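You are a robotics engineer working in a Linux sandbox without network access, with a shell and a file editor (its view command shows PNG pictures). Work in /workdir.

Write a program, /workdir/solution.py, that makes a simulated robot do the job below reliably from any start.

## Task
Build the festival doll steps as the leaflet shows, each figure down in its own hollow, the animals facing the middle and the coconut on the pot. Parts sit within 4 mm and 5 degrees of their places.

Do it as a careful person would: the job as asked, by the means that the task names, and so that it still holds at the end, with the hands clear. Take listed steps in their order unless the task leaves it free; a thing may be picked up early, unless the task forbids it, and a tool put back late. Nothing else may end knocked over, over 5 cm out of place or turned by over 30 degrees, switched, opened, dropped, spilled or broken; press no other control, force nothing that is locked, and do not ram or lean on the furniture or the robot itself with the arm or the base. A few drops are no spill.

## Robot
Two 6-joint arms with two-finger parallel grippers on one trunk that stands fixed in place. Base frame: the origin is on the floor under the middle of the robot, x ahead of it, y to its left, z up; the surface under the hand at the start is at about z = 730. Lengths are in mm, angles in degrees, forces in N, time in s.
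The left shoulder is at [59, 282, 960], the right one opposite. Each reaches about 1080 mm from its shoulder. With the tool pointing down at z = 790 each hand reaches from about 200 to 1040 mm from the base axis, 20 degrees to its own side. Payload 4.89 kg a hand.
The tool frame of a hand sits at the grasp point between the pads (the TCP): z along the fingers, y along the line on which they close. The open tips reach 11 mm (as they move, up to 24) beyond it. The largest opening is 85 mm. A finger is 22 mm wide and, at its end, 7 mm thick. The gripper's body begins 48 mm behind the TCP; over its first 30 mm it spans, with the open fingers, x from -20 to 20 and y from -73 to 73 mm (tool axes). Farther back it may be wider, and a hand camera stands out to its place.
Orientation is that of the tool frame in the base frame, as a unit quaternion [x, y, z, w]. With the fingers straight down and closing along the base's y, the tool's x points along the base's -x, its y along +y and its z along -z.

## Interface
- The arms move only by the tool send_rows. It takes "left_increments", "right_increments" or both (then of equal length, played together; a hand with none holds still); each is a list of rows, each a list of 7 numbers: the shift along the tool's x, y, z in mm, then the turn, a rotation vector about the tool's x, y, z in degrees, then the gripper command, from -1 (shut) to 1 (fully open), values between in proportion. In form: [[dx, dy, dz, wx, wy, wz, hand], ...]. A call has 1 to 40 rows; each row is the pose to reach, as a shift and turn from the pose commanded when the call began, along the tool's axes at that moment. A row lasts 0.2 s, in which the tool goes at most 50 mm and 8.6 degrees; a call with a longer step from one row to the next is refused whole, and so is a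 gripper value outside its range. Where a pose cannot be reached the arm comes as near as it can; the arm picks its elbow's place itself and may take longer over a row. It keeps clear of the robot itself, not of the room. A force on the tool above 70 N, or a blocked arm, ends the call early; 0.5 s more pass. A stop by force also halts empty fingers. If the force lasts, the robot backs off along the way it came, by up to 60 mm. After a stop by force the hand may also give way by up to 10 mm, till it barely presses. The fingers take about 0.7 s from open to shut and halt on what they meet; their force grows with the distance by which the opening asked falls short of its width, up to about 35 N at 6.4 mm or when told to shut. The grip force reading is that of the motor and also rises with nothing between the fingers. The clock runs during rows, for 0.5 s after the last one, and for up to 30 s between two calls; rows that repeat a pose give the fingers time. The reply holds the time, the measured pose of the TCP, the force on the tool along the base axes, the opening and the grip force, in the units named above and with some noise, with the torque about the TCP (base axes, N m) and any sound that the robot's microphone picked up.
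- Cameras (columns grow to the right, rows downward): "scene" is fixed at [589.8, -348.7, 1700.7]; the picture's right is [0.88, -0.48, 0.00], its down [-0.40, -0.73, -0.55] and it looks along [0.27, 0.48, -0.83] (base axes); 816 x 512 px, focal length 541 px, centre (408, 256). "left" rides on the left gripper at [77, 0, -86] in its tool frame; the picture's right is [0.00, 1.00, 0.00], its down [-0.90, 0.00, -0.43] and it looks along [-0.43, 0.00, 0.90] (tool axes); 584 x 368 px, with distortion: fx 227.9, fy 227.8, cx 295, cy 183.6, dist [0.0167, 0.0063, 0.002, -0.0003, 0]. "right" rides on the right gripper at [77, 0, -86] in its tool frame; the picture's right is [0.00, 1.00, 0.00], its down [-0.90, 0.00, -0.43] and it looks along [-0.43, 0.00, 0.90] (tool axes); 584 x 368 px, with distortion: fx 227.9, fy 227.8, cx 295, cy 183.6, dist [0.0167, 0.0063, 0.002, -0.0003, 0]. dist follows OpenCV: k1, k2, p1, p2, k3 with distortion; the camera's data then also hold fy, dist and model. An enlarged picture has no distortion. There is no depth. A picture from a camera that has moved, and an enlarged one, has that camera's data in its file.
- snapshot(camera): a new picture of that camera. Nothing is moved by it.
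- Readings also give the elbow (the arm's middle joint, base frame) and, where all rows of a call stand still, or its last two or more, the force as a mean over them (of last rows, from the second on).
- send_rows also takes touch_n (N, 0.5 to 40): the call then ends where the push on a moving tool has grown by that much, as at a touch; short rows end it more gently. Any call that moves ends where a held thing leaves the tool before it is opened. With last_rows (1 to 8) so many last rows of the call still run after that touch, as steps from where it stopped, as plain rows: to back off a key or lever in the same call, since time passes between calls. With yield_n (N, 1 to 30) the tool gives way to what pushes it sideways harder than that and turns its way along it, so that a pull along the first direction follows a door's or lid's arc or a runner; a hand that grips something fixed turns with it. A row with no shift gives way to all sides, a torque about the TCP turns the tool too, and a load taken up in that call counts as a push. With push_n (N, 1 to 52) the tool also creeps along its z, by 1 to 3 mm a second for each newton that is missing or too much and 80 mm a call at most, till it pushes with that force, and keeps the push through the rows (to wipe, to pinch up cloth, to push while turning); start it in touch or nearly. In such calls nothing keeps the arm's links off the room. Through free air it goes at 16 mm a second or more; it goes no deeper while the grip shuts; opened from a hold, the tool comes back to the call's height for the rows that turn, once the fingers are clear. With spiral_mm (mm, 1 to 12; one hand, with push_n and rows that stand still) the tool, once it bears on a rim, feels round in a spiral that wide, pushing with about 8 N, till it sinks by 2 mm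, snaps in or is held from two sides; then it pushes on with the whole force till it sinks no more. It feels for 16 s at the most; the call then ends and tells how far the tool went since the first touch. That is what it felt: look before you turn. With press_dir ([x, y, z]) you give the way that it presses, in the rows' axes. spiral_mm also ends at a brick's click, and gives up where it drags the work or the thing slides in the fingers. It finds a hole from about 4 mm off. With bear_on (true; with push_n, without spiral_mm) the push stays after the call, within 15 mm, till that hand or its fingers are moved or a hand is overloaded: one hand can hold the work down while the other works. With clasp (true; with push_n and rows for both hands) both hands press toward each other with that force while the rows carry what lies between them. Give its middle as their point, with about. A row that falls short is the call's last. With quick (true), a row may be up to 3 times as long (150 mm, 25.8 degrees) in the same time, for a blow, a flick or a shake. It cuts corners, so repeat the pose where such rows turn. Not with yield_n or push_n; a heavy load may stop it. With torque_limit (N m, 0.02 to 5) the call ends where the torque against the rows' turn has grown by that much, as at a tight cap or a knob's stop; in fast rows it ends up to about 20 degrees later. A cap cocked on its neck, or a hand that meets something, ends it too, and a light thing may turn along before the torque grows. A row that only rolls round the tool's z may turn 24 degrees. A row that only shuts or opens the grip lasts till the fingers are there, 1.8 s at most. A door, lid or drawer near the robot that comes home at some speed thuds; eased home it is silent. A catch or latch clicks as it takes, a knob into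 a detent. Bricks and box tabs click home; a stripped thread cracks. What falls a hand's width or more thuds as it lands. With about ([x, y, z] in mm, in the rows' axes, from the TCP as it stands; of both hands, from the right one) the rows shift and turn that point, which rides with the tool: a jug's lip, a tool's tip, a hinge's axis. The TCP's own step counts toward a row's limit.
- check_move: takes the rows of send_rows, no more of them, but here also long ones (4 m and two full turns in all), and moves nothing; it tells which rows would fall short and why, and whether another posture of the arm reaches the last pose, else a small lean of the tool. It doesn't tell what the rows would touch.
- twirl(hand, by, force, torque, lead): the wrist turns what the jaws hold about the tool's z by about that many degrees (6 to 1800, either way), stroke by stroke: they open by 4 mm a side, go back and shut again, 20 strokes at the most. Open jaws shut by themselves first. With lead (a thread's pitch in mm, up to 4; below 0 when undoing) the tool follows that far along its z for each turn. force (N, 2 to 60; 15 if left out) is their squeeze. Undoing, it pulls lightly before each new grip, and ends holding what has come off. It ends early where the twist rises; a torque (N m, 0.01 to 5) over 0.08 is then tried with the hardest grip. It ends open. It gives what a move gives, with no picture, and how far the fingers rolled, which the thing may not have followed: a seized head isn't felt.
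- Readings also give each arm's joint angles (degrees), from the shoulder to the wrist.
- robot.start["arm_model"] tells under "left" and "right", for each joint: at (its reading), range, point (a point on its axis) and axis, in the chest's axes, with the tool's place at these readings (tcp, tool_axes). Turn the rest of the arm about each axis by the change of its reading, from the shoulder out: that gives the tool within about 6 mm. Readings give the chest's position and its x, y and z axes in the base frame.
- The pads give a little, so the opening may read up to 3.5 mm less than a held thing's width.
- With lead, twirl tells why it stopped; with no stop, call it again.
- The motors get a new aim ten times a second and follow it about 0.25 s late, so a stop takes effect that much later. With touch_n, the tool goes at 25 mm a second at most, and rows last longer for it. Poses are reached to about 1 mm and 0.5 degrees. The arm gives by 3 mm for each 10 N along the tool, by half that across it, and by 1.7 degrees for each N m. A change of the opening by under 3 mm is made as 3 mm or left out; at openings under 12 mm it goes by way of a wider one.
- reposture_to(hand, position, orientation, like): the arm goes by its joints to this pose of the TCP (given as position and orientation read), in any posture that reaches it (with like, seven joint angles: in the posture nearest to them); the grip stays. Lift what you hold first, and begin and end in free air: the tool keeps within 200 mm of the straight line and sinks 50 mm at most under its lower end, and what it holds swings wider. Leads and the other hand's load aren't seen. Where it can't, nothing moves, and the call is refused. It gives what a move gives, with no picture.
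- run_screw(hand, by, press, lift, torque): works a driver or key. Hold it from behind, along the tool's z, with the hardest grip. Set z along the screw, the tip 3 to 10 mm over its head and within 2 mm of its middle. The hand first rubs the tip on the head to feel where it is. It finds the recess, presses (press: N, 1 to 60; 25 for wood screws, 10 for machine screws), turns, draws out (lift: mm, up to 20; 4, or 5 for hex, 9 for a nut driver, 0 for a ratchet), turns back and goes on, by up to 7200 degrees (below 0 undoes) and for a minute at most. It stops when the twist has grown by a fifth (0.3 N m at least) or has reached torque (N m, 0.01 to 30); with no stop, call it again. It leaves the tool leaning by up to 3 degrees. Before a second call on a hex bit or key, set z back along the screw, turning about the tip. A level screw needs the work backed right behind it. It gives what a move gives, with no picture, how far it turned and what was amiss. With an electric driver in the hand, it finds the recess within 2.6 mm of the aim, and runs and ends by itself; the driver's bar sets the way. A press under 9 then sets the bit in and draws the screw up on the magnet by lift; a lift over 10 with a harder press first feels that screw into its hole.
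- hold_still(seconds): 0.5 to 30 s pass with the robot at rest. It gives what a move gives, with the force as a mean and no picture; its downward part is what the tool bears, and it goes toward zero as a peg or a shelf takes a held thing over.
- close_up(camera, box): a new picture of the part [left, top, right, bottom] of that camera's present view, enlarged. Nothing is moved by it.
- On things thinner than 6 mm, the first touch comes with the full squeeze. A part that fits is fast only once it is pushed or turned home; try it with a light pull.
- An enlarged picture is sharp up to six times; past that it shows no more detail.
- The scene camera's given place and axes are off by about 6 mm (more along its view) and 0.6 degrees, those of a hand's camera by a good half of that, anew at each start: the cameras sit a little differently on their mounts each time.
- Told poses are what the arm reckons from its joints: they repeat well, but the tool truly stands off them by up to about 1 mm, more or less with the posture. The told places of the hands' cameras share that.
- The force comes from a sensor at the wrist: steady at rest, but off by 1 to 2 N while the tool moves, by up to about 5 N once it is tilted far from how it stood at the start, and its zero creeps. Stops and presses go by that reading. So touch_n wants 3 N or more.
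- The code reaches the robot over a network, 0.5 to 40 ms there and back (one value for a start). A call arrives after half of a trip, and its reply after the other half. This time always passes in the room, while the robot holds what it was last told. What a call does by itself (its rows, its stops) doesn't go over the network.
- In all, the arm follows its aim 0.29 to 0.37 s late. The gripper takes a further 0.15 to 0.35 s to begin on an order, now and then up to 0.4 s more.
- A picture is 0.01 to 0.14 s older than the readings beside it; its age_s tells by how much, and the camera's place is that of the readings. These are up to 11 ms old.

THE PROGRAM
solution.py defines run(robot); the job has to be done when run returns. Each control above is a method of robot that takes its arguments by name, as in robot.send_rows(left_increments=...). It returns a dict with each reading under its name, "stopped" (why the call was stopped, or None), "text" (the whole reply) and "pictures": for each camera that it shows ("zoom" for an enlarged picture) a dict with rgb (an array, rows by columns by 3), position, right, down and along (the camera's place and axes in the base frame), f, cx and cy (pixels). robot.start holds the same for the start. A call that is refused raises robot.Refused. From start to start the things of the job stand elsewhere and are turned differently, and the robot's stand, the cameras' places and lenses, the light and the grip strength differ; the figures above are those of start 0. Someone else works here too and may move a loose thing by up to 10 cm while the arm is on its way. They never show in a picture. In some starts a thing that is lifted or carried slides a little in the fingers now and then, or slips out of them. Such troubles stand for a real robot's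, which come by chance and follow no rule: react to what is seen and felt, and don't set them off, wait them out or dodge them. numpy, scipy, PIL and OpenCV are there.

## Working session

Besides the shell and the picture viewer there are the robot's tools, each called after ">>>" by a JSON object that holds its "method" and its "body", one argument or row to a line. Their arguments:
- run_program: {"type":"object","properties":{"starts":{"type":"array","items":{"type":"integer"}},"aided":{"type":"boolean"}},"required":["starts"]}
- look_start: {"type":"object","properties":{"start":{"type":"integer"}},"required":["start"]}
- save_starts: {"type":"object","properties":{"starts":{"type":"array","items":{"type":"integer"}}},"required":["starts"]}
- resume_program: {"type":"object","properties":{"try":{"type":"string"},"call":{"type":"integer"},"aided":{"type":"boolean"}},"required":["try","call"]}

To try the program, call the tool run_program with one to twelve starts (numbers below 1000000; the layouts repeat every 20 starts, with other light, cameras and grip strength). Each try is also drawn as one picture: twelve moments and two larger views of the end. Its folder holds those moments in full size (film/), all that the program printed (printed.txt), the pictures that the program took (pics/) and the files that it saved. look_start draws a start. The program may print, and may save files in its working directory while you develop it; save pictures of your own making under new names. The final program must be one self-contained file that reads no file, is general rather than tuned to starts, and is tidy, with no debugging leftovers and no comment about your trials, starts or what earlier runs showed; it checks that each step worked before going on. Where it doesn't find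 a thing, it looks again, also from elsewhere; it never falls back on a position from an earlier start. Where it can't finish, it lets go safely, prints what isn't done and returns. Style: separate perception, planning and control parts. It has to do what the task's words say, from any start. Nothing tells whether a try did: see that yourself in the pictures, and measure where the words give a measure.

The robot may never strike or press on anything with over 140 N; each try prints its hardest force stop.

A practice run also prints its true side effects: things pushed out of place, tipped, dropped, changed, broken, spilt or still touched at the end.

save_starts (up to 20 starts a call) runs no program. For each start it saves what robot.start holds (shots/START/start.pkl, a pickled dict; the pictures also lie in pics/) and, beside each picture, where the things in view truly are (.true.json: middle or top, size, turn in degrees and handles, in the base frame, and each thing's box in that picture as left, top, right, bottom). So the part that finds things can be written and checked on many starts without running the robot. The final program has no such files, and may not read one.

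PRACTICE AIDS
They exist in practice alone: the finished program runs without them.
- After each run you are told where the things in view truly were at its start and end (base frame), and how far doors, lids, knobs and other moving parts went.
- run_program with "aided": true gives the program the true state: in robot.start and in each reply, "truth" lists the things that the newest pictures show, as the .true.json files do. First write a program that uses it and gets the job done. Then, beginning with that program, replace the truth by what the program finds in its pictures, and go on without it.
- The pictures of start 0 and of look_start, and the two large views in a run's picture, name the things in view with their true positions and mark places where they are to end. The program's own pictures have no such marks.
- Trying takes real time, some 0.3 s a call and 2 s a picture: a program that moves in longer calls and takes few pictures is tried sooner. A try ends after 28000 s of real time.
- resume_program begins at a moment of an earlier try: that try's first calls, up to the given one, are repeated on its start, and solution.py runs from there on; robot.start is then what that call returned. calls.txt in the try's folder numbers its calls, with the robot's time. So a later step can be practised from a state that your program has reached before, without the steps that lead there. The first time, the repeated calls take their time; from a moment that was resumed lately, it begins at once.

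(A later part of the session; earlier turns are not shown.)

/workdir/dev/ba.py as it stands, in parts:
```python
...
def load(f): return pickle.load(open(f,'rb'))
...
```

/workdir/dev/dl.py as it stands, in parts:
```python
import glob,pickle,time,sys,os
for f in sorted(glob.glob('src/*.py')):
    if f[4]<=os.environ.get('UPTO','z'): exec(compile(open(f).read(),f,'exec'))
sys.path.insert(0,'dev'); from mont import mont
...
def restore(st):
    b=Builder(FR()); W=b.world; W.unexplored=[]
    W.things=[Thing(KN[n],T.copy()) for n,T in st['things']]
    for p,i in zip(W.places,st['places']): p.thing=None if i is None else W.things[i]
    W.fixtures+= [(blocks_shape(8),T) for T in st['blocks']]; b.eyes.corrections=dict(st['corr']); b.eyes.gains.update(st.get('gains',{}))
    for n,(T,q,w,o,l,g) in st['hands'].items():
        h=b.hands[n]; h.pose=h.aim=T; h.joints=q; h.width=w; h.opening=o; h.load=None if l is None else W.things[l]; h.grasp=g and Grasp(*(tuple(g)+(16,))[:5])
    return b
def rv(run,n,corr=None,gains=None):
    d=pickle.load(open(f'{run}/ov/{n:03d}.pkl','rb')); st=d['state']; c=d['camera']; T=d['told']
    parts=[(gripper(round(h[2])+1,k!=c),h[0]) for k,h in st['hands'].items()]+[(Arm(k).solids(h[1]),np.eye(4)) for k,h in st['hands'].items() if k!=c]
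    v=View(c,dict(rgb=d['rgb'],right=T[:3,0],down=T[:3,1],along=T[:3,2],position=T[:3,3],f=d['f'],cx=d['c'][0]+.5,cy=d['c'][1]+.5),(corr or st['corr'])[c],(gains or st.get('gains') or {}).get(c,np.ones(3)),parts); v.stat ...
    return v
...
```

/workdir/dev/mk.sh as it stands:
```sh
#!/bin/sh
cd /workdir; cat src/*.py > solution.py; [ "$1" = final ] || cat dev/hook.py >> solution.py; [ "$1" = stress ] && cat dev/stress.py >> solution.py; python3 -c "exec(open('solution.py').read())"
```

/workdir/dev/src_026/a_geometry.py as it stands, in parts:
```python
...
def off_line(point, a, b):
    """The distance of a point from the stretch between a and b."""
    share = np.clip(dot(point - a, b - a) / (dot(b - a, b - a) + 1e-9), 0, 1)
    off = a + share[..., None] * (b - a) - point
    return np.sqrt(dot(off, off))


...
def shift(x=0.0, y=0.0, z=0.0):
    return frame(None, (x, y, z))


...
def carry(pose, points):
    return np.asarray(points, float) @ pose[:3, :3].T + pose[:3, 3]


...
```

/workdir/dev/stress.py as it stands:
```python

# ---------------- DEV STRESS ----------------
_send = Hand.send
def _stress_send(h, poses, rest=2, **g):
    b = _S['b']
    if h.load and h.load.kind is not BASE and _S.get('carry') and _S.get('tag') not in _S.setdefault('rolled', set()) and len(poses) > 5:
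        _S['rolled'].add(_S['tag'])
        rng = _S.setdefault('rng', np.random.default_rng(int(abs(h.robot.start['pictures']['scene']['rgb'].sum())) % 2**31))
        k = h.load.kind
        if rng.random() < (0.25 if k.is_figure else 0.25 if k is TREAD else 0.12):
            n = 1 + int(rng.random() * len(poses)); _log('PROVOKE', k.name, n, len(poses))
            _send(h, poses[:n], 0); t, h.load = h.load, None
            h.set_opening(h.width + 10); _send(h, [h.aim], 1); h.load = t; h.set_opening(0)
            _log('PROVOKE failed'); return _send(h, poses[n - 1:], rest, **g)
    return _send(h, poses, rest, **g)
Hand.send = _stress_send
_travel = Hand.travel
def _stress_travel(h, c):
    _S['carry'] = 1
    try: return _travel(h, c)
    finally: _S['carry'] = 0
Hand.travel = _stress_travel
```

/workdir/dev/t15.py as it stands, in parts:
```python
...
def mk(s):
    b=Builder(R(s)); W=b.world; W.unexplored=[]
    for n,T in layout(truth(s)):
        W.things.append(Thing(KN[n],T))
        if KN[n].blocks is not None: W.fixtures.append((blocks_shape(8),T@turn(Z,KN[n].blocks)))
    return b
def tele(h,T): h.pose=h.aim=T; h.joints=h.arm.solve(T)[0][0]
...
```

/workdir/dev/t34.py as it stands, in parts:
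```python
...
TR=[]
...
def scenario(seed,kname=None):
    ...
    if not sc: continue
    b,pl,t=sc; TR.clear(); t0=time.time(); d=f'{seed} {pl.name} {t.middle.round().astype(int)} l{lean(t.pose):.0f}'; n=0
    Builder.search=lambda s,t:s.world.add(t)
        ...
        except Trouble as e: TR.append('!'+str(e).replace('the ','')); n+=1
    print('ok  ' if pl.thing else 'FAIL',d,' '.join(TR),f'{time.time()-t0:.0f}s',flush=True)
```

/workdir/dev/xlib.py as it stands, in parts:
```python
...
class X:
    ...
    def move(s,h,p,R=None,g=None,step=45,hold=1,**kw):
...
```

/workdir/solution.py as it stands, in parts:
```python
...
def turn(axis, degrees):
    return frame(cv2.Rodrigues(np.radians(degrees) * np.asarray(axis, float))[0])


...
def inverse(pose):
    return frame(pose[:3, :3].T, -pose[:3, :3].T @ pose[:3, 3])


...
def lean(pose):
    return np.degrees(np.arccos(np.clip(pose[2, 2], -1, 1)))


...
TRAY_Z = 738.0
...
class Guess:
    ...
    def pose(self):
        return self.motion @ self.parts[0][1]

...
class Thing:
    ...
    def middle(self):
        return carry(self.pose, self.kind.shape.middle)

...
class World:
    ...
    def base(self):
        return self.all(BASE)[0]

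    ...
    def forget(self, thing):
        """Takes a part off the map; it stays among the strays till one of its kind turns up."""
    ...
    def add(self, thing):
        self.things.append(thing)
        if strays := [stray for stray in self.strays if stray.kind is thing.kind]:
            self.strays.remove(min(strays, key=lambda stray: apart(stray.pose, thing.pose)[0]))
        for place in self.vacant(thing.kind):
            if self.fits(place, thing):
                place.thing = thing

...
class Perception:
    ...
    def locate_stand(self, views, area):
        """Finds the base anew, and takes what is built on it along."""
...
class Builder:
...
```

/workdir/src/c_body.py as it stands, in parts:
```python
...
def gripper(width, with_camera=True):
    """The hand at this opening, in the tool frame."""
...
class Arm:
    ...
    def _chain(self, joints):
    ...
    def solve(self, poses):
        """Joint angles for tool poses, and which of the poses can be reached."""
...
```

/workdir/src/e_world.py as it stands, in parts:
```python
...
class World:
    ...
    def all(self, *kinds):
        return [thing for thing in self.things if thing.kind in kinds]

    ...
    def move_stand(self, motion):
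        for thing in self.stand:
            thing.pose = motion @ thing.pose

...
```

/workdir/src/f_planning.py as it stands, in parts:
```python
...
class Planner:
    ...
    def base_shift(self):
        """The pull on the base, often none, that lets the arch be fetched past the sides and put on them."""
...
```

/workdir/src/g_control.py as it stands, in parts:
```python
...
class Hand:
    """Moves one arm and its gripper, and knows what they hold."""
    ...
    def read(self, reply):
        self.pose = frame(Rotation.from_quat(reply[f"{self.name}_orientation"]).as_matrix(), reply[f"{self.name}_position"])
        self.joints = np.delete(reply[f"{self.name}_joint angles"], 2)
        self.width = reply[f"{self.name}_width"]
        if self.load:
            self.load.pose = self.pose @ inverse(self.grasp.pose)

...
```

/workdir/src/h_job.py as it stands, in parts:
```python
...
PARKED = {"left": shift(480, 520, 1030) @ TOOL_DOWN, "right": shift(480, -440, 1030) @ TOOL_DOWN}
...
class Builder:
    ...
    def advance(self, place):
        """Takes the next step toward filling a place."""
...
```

```bash
cd /workdir; sed -i "s#glob.glob('src/\*.py')):#glob.glob(os.environ.get('SRC','src')+'/*.py')):#; s#if f\[4\]<=#if os.path.basename(f)[0]<=#" dev/dl.py
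cat > dev/t84.py <<'EOF'
exec(open("dev/t34.py").read().rsplit("if __name__",1)[0])
G=np.vstack([gripper(85,False).corners]); G=G[G[:,2]>-130]
ST=dict(own=99,bend=0)
_s=Hand.send
def send2(s,poses,*a,**k):
    q=s.arm.solve(poses)[0]; T,rods=s.arm._chain(q)
    for i in range(len(q)):
        P=carry(T[i],G); ST['own']=min(ST['own'],*(off_line(P,a_[i],b_[i]).min()-r for a_,b_,r in rods[:3]))
    ST['bend']=max(ST['bend'],q[:,4].max())
    return _s(s,poses,*a,**k)
Hand.send=send2
for s in range(20):
    t0=time.time(); b=mk(s); W,P=b.world,b.planner; TR.clear(); ST.update(own=99,bend=0)
    for h in b.hands.values(): tele(h,PARKED[h.name])
    W.move_stand(shift(*P.base_shift())); b.base_is_near=True
    for pl in W.places:
        for i in range(6):
            try:
                if not pl.thing: b.advance(pl)
            except Trouble as e: TR.append('!'+str(e))
    print(s,all(p.thing for p in W.places),'own%.0f bend%.0f'%(ST['own'],ST['bend']),' '.join(x for x in TR if x[0]!='J'),flush=True)
EOF
export OMP_NUM_THREADS=1 OPENBLAS_NUM_THREADS=1; (SRC=dev/src_025 timeout 560 python3 dev/t84.py > /tmp/old.txt 2>&1 & timeout 560 python3 dev/t84.py > /tmp/new.txt 2>&1; wait); cut -c1-24 /tmp/old.txt | paste - <(cut -c1-24 /tmp/new.txt); diff <(cut -d' ' -f5- /tmp/old.txt) <(cut -d' ' -f5- /tmp/new.txt) | wc -l; grep -c '!\|UNREACH' /tmp/old.txt /tmp/new.txt
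```

```text
0 True own99 bend109 l:s	0 True own99 bend109 l:s
1 True own99 bend107 l:s	1 True own99 bend107 l:s
2 True own91 bend111 l:s	2 True own91 bend111 l:s
3 True own97 bend107 l:s	3 True own97 bend107 l:s
4 True own99 bend104 l:s	4 True own99 bend104 l:s
5 True own99 bend109 l:s	5 True own99 bend109 l:s
6 True own98 bend106 l:s	6 True own98 bend106 l:s
7 True own96 bend110 l:s	7 True own96 bend108 l:s
8 True own96 bend108 l:s	8 True own96 bend108 l:s
9 True own96 bend108 l:s	9 True own95 bend108 l:s
10 True own77 bend118 l:	10 True own94 bend109 l:
11 True own97 bend107 l:	11 True own97 bend107 l:
12 True own95 bend110 l:	12 True own95 bend110 l:
13 True own95 bend108 l:	13 True own95 bend108 l:
14 True own99 bend106 l:	14 True own99 bend106 l:
15 True own95 bend108 l:	15 True own95 bend108 l:
16 True own97 bend107 l:	16 True own97 bend107 l:
17 True own99 bend106 l:	17 True own99 bend106 l:
18 True own98 bend108 l:	18 True own98 bend108 l:
19 True own99 bend106 l:	19 True own99 bend106 l:
16
/tmp/old.txt:0
/tmp/new.txt:0
```

```bash
cd /workdir; cmp solution.py dev/final_025.py && echo "safe build in place"; diff <(cut -d' ' -f1,5- /tmp/old.txt) <(cut -d' ' -f1,5- /tmp/new.txt) | cut -c1-330
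cat > dev/t85.py <<'EOF'
# recovery scenarios with own-arm gap along all sent rows
exec(open("dev/t34.py").read().rsplit("if __name__",1)[0])
G=gripper(85,False).corners; G=G[G[:,2]>-130]
ST=dict(own=99,bend=0)
_s=Hand.send
def send2(s,poses,*a,**k):
    q=s.arm.solve(poses)[0]; T,rods=s.arm._chain(q)
    for i in range(len(q)):
        P=carry(T[i],G); ST['own']=min(ST['own'],*(off_line(P,a_[i],b_[i]).min()-r for a_,b_,r in rods[:3]))
    ST['bend']=max(ST['bend'],q[:,4].max())
    return _s(s,poses,*a,**k)
Hand.send=send2
for seed in range(int(sys.argv[1]),int(sys.argv[2])):
    sc=scenario(seed,None)
    if not sc: continue
    b,pl,t=sc; TR.clear(); ST.update(own=99,bend=0); t0=time.time(); d=f'{seed} {pl.name} {t.middle.round().astype(int)} l{lean(t.pose):.0f}'; n=0
    Builder.search=lambda s,t:s.world.add(t)
    for i in range(14):
        if pl.thing or n>2: break
        try: b.advance(pl)
        except Trouble as e: TR.append('!'+str(e).replace('the ','')); n+=1
    print('ok  ' if pl.thing else 'FAIL','own%.0f bend%.0f'%(ST['own'],ST['bend']),d,' '.join(TR),f'{time.time()-t0:.0f}s',flush=True)
EOF
export OMP_NUM_THREADS=1 OPENBLAS_NUM_THREADS=1; (SRC=dev/src_025 timeout 480 python3 dev/t85.py 0 120 > /tmp/old2.txt 2>&1 & timeout 480 python3 dev/t85.py 0 120 > /tmp/new2.txt 2>&1; wait); for f in old2 new2; do echo $f $(wc -l < /tmp/$f.txt) fails $(grep -c ^FAIL /tmp/$f.txt); grep '^FAIL\|UNREACH\|!\|Error' /tmp/$f.txt | cut -c1-220; awk '{print $2,$3,$4}' /tmp/$f.txt | sed 's/own//' | sort -n | head -5 | xargs; done
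```

```text
safe build in place
3c3
< 2 l:sidt10/g1 PUTt10 l:sidt0/g0 PUTt0 r:arct40/g2 HO l:arct30/g1 PUTt30 l:aprt0/g0 PUTt0 l:tret0/g0 PUTt0 l:tret0/g0 PUTt0 l:tret0/g9 PUTt0 l:pott10/g0 PUTt10 l:part30/g3 PUTt30 r:part0/g0 SD0 l:part19/g2 PUTt19 l:coct0/g1 PUTt0 l:towt20/g0 PUTt20 l:elet0/g2 PUTt0 r:elet40/g3 PUTt40 l:drut0/g0 PUTt0 l:cowt10/g4 PUTt10 l:cowt31
---
> 2 l:sidt10/g1 PUTt10 l:sidt0/g0 PUTt0 r:arct40/g2 HO l:arct30/g1 PUTt30 l:aprt0/g0 PUTt0 l:tret0/g0 PUTt0 l:tret0/g0 PUTt0 l:tret0/g9 PUTt0 l:pott10/g0 PUTt10 l:part30/g3 PUTt30 l:part34/g3 PUTt34 l:coct0/g1 PUTt0 l:towt20/g0 PUTt20 l:elet0/g2 PUTt0 r:elet40/g3 PUTt40 l:drut0/g0 PUTt0 l:cowt10/g4 PUTt10 l:cowt31/g5 PUTt31 l:ba
5c5
< 4 l:sidt10/g1 PUTt10 l:sidt0/g0 PUTt0 r:arct30/g2 HO l:arct30/g1 PUTt30 l:aprt0/g0 PUTt0 l:tret0/g0 PUTt0 l:tret0/g0 PUTt0 l:tret0/g9 PUTt0 l:pott0/g0 PUTt0 l:part30/g3 PUTt30 r:part10/g0 SD0 l:part19/g2 PUTt19 l:coct0/g1 PUTt0 l:towt20/g0 PUTt20 l:elet0/g2 PUTt0 r:elet30/g3 PUTt30 l:drut0/g0 PUTt0 l:cowt10/g4 PUTt10 r:cowt14/
---
> 4 l:sidt10/g1 PUTt10 l:sidt0/g0 PUTt0 r:arct30/g2 HO l:arct30/g1 PUTt30 l:aprt0/g0 PUTt0 l:tret0/g0 PUTt0 l:tret0/g0 PUTt0 l:tret0/g9 PUTt0 l:pott0/g0 PUTt0 l:part30/g3 PUTt30 l:part0/g0 SD0 l:part19/g2 PUTt19 l:coct0/g1 PUTt0 l:towt20/g0 PUTt20 l:elet0/g2 PUTt0 r:elet30/g3 PUTt30 l:drut0/g0 PUTt0 l:cowt10/g4 PUTt10 r:cowt14/g
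8c8
< 7 l:sidt10/g1 PUTt10 l:sidt0/g1 PUTt0 r:arct50/g4 PUTt50 l:aprt0/g0 PUTt0 l:tret0/g0 PUTt0 l:tret0/g0 PUTt0 l:tret0/g9 PUTt0 l:pott0/g0 PUTt0 l:part30/g3 PUTt30 l:part20/g2 PUTt20 l:coct0/g1 PUTt0 l:towt10/g0 PUTt10 l:elet0/g2 PUTt0 r:elet30/g3 PUTt30 l:drut0/g0 PUTt0 l:cowt10/g4 PUTt10 l:cowt31/g5 PUTt31 l:bast10/g0 PUTt10 l:
---
> 7 l:sidt10/g1 PUTt10 l:sidt0/g1 PUTt0 r:arct50/g4 PUTt50 l:aprt0/g0 PUTt0 l:tret0/g0 PUTt0 l:tret0/g0 PUTt0 l:tret0/g9 PUTt0 l:pott0/g0 PUTt0 l:part30/g3 PUTt30 l:part19/g2 PUTt19 l:coct0/g1 PUTt0 l:towt10/g0 PUTt10 l:elet0/g2 PUTt0 r:elet30/g3 PUTt30 l:drut0/g0 PUTt0 l:cowt10/g4 PUTt10 l:cowt31/g5 PUTt31 l:bast10/g0 PUTt10 l:
17c17
< 16 l:sidt10/g1 PUTt10 l:sidt0/g0 PUTt0 l:arct50/g3 PUTt50 l:aprt0/g0 PUTt0 l:tret0/g0 PUTt0 l:tret0/g0 PUTt0 l:tret0/g9 PUTt0 l:pott0/g0 PUTt0 l:part30/g3 PUTt30 r:part50/g4 PUTt50 l:coct10/g1 PUTt10 l:towt20/g0 PUTt20 l:elet0/g2 PUTt0 r:elet30/g3 PUTt30 l:drut0/g0 PUTt0 l:cowt10/g4 PUTt10 r:cowt14/g4 PUTt14 l:bast10/g0 PUTt10
---
> 16 l:sidt10/g1 PUTt10 l:sidt0/g0 PUTt0 l:arct50/g3 PUTt50 l:aprt0/g0 PUTt0 l:tret0/g0 PUTt0 l:tret0/g0 PUTt0 l:tret0/g9 PUTt0 l:pott0/g0 PUTt0 l:part30/g3 PUTt30 l:part19/g2 PUTt19 l:coct10/g1 PUTt10 l:towt20/g0 PUTt20 l:elet0/g2 PUTt0 r:elet30/g3 PUTt30 l:drut0/g0 PUTt0 l:cowt10/g4 PUTt10 r:cowt14/g4 PUTt14 l:bast10/g0 PUTt10
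old2 106 fails 0
RuntimeWarning: invalid value 6 bend154 72 11 bend154 79 19 bend146 10 31 bend142 101
new2 105 fails 0
ok   own79 bend118 84 drum [712  38 761] l180 l:drut60/g12 HO r:drut20/g2 UNREACH PUTt40 3s
RuntimeWarning: invalid value 48 bend132 42 53 bend131 76 54 bend132 28 56 bend128 40
```

```bash
cd /workdir; cmp solution.py dev/final_025.py && echo "safe build in place"; grep -A1 Warning /tmp/new2.txt | cut -c1-200
cat > dev/t86.py <<'EOF'
exec(open('dev/dl.py').read())
f=lambda p:'(%.1f %.1f %.1f y%.1f l%.1f)'%(*p[:3,3],np.degrees(np.arctan2(p[1,0],p[0,0])),lean(p))
def test(run,ns,move=None,state=None):
    st=state or rv(run,ns[-1]).state; V=[rv(run,n,st['corr'],st['gains']) for n in ns]; b=restore(st); W=b.world; p0=W.base.pose.copy()
    if move is not None:
        W.move_stand(shift(*move[:2],0)@p0@turn(Z,move[2])@inverse(p0))
    p1=W.base.pose.copy(); W.forget(W.base); t=time.time(); n=len(W.things)
    b.eyes.locate_stand(V,(np.r_[W.base.middle[:2],TRAY_Z],125*X,125*Y))
    print(run[-2:],ns,len(W.boards),'was',f(p0),'set',f(p1),'->',f(W.base.pose),'strays',len(W.strays),len(W.things)-n,'%.1fs'%(time.time()-t),flush=True)
for s in (81,82,88):
    run=f'runs/026_start{s}'; st=pickle.load(open(sorted(glob.glob(run+'/ov/state_0*.pkl'))[0],'rb'))
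    for mv in ((70,-60,10),(-20,95,-20),(0,0,0)): test(run,[3,4],mv,st)
test('runs/026_start81',[322,323]); test('runs/026_start81',[322,323],(-50,40,8)); test('runs/026_start81',[324,325],(30,-70,-6))
EOF
timeout 400 python3 dev/t86.py; head -30 runs/026_start81/log.txt | cut -c1-140
```

```text
safe build in place
<string>:17: RuntimeWarning: invalid value encountered in arccos
ok   own99 bend90 18 pot [790  -4 756] l180 r:pott50/g14 HO l:pott45/g0 PUTtnan 2s
81 [3, 4] 1 was (853.1 208.7 731.5 y1.3 l0.2) set (923.1 148.7 731.5 y11.3 l0.2) -> (851.4 209.5 731.2 y1.1 l0.1) strays 0 0 0.9s
81 [3, 4] 1 was (853.1 208.7 731.5 y1.3 l0.2) set (833.1 303.7 731.5 y-18.7 l0.2) -> (851.4 209.5 731.2 y1.1 l0.1) strays 0 0 1.0s
81 [3, 4] 1 was (853.1 208.7 731.5 y1.3 l0.2) set (853.1 208.7 731.5 y1.3 l0.2) -> (851.4 209.5 731.2 y1.1 l0.1) strays 0 0 1.0s
82 [3, 4] 1 was (854.2 229.1 731.3 y10.2 l0.1) set (924.2 169.1 731.3 y20.2 l0.1) -> (854.9 230.0 729.2 y10.1 l0.1) strays 0 0 0.9s
82 [3, 4] 1 was (854.2 229.1 731.3 y10.2 l0.1) set (834.2 324.1 731.3 y-9.8 l0.1) -> (854.9 230.0 729.2 y10.1 l0.1) strays 0 0 1.0s
82 [3, 4] 1 was (854.2 229.1 731.3 y10.2 l0.1) set (854.2 229.1 731.3 y10.2 l0.1) -> (854.9 230.0 729.2 y10.1 l0.1) strays 0 0 1.0s
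88 [3, 4] 1 was (848.9 216.2 730.8 y-2.5 l0.3) set (918.9 156.2 730.8 y7.5 l0.3) -> (849.5 216.8 730.9 y-2.8 l0.2) strays 0 0 0.9s
88 [3, 4] 1 was (848.9 216.2 730.8 y-2.5 l0.3) set (828.9 311.2 730.8 y-22.5 l0.3) -> (849.5 216.8 730.9 y-2.8 l0.2) strays 0 0 1.0s
88 [3, 4] 1 was (848.9 216.2 730.8 y-2.5 l0.3) set (848.9 216.2 730.8 y-2.5 l0.3) -> (849.5 216.8 730.9 y-2.8 l0.2) strays 0 0 1.0s
81 [322, 323] 8 was (850.1 210.9 729.8 y1.6 l1.7) set (850.1 210.9 729.8 y1.6 l1.7) -> (846.9 221.6 731.5 y0.8 l0.1) strays 0 0 1.7s
81 [322, 323] 8 was (850.1 210.9 729.8 y1.6 l1.7) set (800.1 250.9 729.8 y9.6 l1.7) -> (846.9 221.6 731.5 y0.8 l0.1) strays 0 0 1.7s
81 [324, 325] 8 was (850.1 210.9 729.8 y1.6 l1.7) set (880.1 140.9 729.8 y-4.4 l1.7) -> (847.3 222.0 731.0 y0.9 l0.0) strays 0 0 1.8s
   0.0 c0   survey
   2.1 c1    travel left 2 (736 271 1040 t5 a-12) e77 err0.6
   2.1 c2    look 1 left f330
   2.1 c2    discover base (854.9 208.5 730.7 y1.2 l0.3) 0.80 true[-2.9  0.5 -0.7]y-89.0
   2.1 c3    look 2 scene f566
   2.1 c3    discover leaflet (1122.5 497.2 729.5 y11.4 l0.7) 0.70 
   7.1 c4    travel left 2 (798 199 929 t18 a-15) e83 err0.8
   7.1 c5    look 3 left f333
  11.0 c6    travel left 2 (703 238 918 t32 a-15) e113 err0.2
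  11.0 c7    look 4 left f454
  14.2 c8    travel left 2 (735 227 953 t25 a9) e99 err0.5
  14.2 c9    look 5 left f342
  18.3 c10   travel left 2 (797 237 925 t25 a-14) e92 err0.4
  18.3 c11   look 6 left f302
  18.3 c11   calib left True [ 0.63  0.16 -2.32  0.34 -0.09  0.02] [1.01 1.   0.99] (851.6 209.5 731.2 y1.1 l0.1)
  25.0 c13   travel left 2 (727 506 1059 t5 a6) e79 err0.6
  25.0 c14   look 7 left f311
  25.0 c14   discover tray of boards (803.1 499.8 730.2 y2.8 l0.0) 0.74 
  27.2 c15   travel left 2 (745 494 967 t5 a5) e85 err0.3
  27.2 c16   look 8 left f297
  30.1 c17   travel left 2 (748 420 953 t15 a56) e89 err0.8
  30.1 c18   look 9 left f299
  30.1 c18   discover tread (667.2 493.3 739.1 y2.8 l0.1) 0.76 true[ 0.8 -0.3 -1.6]y-87.0
  30.1 c18   discover tread (815.4 500.5 738.6 y-177.2 l0.2) 0.76 true[ 0.6 -0.5 -1.1]y-87.0
  30.1 c18   discover tread (741.2 496.9 738.7 y2.8 l0.3) 0.75 true[ 0.8  0.1 -1.2]y-87.0
  30.1 c18   discover side (905.6 504.9 738.5 y-86.8 l0.9) 0.64 true[-0.5  0.1 -0.2]y-87.0
  30.1 c18   discover apron (865.9 502.9 738.0 y2.9 l0.4) 0.58 true[-0.8  0.1 -0.5]y-87.0
  30.1 c18   discover side (943.0 506.6 738.3 y-87.4 l0.1) 0.59 true[-0.   0.3 -0.1]y-87.0
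  37.0 c19   travel right 2 (825 159 929 t18 a39) e25 err0.4
  37.0 c20   look 10 right f296
```

```bash
cd /workdir; dev/mk.sh final; diff dev/final_025.py solution.py | grep '^>' | cut -c1-170; grep -n "open(\|pickle\|import os\|DEV\|TODO" solution.py; python3 -m pyflakes solution.py 2>/dev/null | head; awk 'length>150' solution.py | wc -l; rm -rf dev/src_032; cp -r src dev/src_032; cp solution.py dev/final_032.py
```

```text
>     HIGHEST = np.array([100, 100, 145, 255, 135, 171])
>     def allows(self, joints):
>         """Which rows of angles are in range, and keep the open hand well clear of its own wrist and forearm.
>         Closer than that, the robot would swing the arm away by a path of its own."""
>         return ((joints > self.LOWEST) & (joints < self.HIGHEST)).all(-1) & (joints[..., 4] - joints[..., 3] < 75)
> 
>         return joints, self.allows(joints)
>         return (np.maximum(30 - joints[:, 2], 0) / 8) ** 2 + (np.maximum(np.abs(joints[:, 4] - 83) - 43, 0) / 12) ** 2 \
>     def boards(self):
>         return [thing for thing in self.stand if not thing.kind.is_figure]
> 
>     @property
>     def stand_support(self, views):
>         """How well the pictures bear out the boards of the stand (0 to 1)."""
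>         return np.mean([score for board in self.world.boards if (score := self.match(board, views)) is not None] or 0)
> 
>     def slide_of_stand(self, views):
>         """The motion over the table after which the boards of the stand agree best with the pictures."""
>         boards, base, rng, steps = self.world.boards, self.world.base.pose, np.random.default_rng(0), np.zeros((1, 3))
>         pivot = shift(*base[:2, 3], TABLE_Z) @ turn(Z, np.degrees(np.arctan2(base[1, 0], base[0, 0])))
>         for spread, slack in ((70, 8), (15, 5), (4, 2)):
>             steps = rng.choice(steps, 2500) + rng.normal(size=(2500, 3)) * rng.uniform(0, spread, (2500, 1)) * (1, 1, 0.25)
>             slides = np.tile(np.eye(4), (len(steps), 1, 1))
>             slides[:, :2, 3], slides[:, :3, :3] = steps[:, :2], Rotation.from_rotvec(steps[:, 2:] * Z, degrees=True).as_matrix()
>             motions = pivot @ slides @ inverse(base)
>             order = np.argsort(-sum(rate(board.kind.shape, views, motions @ board.pose, slack) for board in boards))
>             steps, motion = steps[order[:12]], motions[order[0]]
>         guess = Guess([(board.kind.shape, motion @ board.pose) for board in boards], motion @ base, (3, 3, 1.5, 0.3, 0.3, 1))
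>         fit([guess], views, self.world.parts(self.world.stand), (4, 2.5, 1.5, 0.8))
>         return guess.motion @ motion
> 
>         """Finds the stand anew, by its base or by all its boards, and takes the figures on it along."""
>         options = []
>         for motion in [np.eye(4), self.slide_of_stand(views)] + [base.pose @ inverse(world.base.pose) for base in found]:
>             world.move_stand(motion)
>             options.append((self.stand_support(views), motion))
>             world.move_stand(inverse(motion))
>         support, motion = max(options, key=lambda option: option[0])
>         if found or support > 0.8 * GOOD_MATCH:
>             world.strays = [stray for stray in world.strays if stray is not world.base]
>         fast = [hand.load for hand in self.hands.values()] + self.world.boards
> def strokes(thing, way):
>     """Where the shut fingers may set in behind a thing to slide it along a way."""
>     shape, found = thing.kind.shape, []
>     points, balance = carry(thing.pose, shape.face_points), carry(thing.pose, shape.balance)
>     for azimuth, tilt, share in itertools.product(range(0, 360, 30), (0, 15, 30, 45, 60, 75), (0.3, 0.6)):
>         height = points[:, 2].min() + share * np.ptp(points[:, 2]) + 11 * np.sin(np.radians(tilt))
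>         tips = np.r_[balance[:2], height] - np.arange(0, shape.radius + 80, 2)[:, None] * way
>         touching = off_line(points[::5, None], tips, tips - 60 * aimed(azimuth, tilt, 0)[:3, 2]).min(0) < 13
>         start = inverse(thing.pose) @ shift(*tips[np.flatnonzero(touching).max(initial=0)])
>         found += [Grasp(start @ aimed(azimuth, tilt, roll) @ shift(0, 0, -fingertip(0)), 0, 40, 10 * share + tilt / 20, 0)
>                   for roll in range(0, 360, 90)]
>     return found
>         if is_free(way[-1], via):
>         self.failures, self.shoved = collections.Counter(), []
>             if not arm.allows(b):
>                 return False
>     def crowds_other(self, hand, target):
>         """Whether a hand at this pose would be close to the other arm."""
>         return Room(body_of(self.other(hand))).clearance(hand.arm, hand.arm.solve(target)[0], self.swept_points(hand), 30)[0] < 25
> 
>             if reachable[0] and joints[0, 2] > 18 and room.clearance(hand.arm, joints, gripper_points(85), 20)[0] > TRAVEL_ROOM:
>     def awkwardness(self, thing):
>         """Grows as a thing lies far from the arms, behind the stand or close to other things."""
>         shoulders = np.array([hand.arm.shoulder for hand in self.hands.values()])
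>         behind = Room([part.part for part in self.world.stand]).blocks_sight(shoulders, thing.middle)
>         reach = np.min(np.linalg.norm((shoulders - thing.middle)[:, :2], axis=1) + 200 * behind)
>         others = Room(self.world.parts(self.world.all(BOARD_TRAY, FIGURE_TRAY)))
>         return max(reach - 850, 0) / 1.5 - others.gaps(carry(thing.pose, thing.kind.shape.corners), 70).min() / 2
> 
>     def shoves(self, thing, way):
>         """The ways to slide a thing along a free line, as (cost, hand, stroke, shift)."""
>         room, points = Room(self.world.obstacles()), carry(thing.pose, thing.kind.shape.face_points[::3]) + 2 * Z
>         least_gap, options = min(room.gaps(points, 1).min() - 0.5, -3), None
>         for before, distance in itertools.pairwise((0, 20, 35, 55, 80, 110, 140)):
>             steps = np.linspace(before, distance, 4)[:, None] * way
>             if (thing.middle + steps[-1])[0] < min(thing.middle[0], 700) or room.gaps(np.vstack(points + steps[:, None]), 1).min() < least_gap:
>                 return
>             if options is None:
>                 found = strokes(thing, way)
>                 options = {hand: [(stroke.cost, stroke) for stroke in found] for hand in self.hands.values()}
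>             for hand in [hand for hand in options if options[hand]]:
>                 earlier, found = zip(*options[hand])
>                 costs = self.station_costs(hand.arm, thing.kind, [shift(*step) @ thing.pose for step in steps[::3]], found, LIFT * Z, room)
>                 costs = np.maximum(earlier, costs.max(0) + [stroke.cost for stroke in found])
>                 options[hand] = [option for option in zip(costs, found) if np.isfinite(option[0])]
>                 if options[hand]:
>                     cost, stroke = cheaper(*options[hand])
>                     yield cost + distance / 10, hand, stroke, steps[-1]
> 
>     def choose_shove(self, thing):
>         """The hand, the stroke and the shift by which a thing is slid to where it is easier to take, or None.
>         A way that was tried from this very spot has not moved it."""
>         tried = [unit(pull) for middle, pull in self.shoved if np.linalg.norm(middle - thing.middle) < 12]
>         options, best = [], (np.inf, None)
>         with self.world.without([thing]):
>             for way in ((self.world.base.pose @ turn(Z, azimuth))[:3, 0] for azimuth in range(0, 360, 15)):
>                 tries = sum(way @ other > 0.9 for other in tried)
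>                 for cost, hand, stroke, pull in self.shoves(thing, way) if tries < 2 else ():
>                     moved = Thing(thing.kind, shift(*pull) @ thing.pose)
>                     gain = self.awkwardness(thing) - self.awkwardness(moved)
>                     options.append((cost + 60 * tries - gain, gain, moved, (hand, stroke, pull)))
>             for cost, gain, moved, shove in sorted(options, key=lambda option: option[0])[:30]:
>                 if cost < best[0] and ((free := self.picks([moved], ROUGH)) or gain > -8):
>                     best = cheaper(best, (cost + 40 * (not free), shove))
>         """Shuts the fingers; tells whether they hold something of the right width. A toppled figure may settle narrower."""
>         toppled = thing.kind.is_figure and lean(thing.pose) > 45
>         if not -max(4.5, toppled * grasp.width / 4) < self.width - grasp.width < 2.5:
>         route = None if self.planner.crowds_other(hand, target) else self.planner.route(hand, target, ROOMY)
>     def shove(self, thing, hand, stroke, pull):
>         """Pushes a thing along with the shut fingers, and leaves it to be looked for where it has come to lie."""
>         self.planner.shoved.append((thing.middle, pull))
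>         hand.opening, start = 0, thing.pose @ stroke.pose
>         self.go(hand, start @ shift(0, 0, -stroke.back))
>         hand.slide((start @ shift(0, 0, -12), 5), (start, 2), touch_n=4)
>         hand.slide((shift(*pull) @ hand.aim, 5), touch_n=8)
>         hand.slide((shift(0, 0, LIFT) @ hand.aim, 8), rest=1)
>         thing.pose = shift(*hand.pose[:2, 3] - start[:2, 3]) @ thing.pose
>         self.world.forget(thing)
>         elif shove := planner.choose_shove(things[0]):
>             self.shove(things[0], *shove)
0
```

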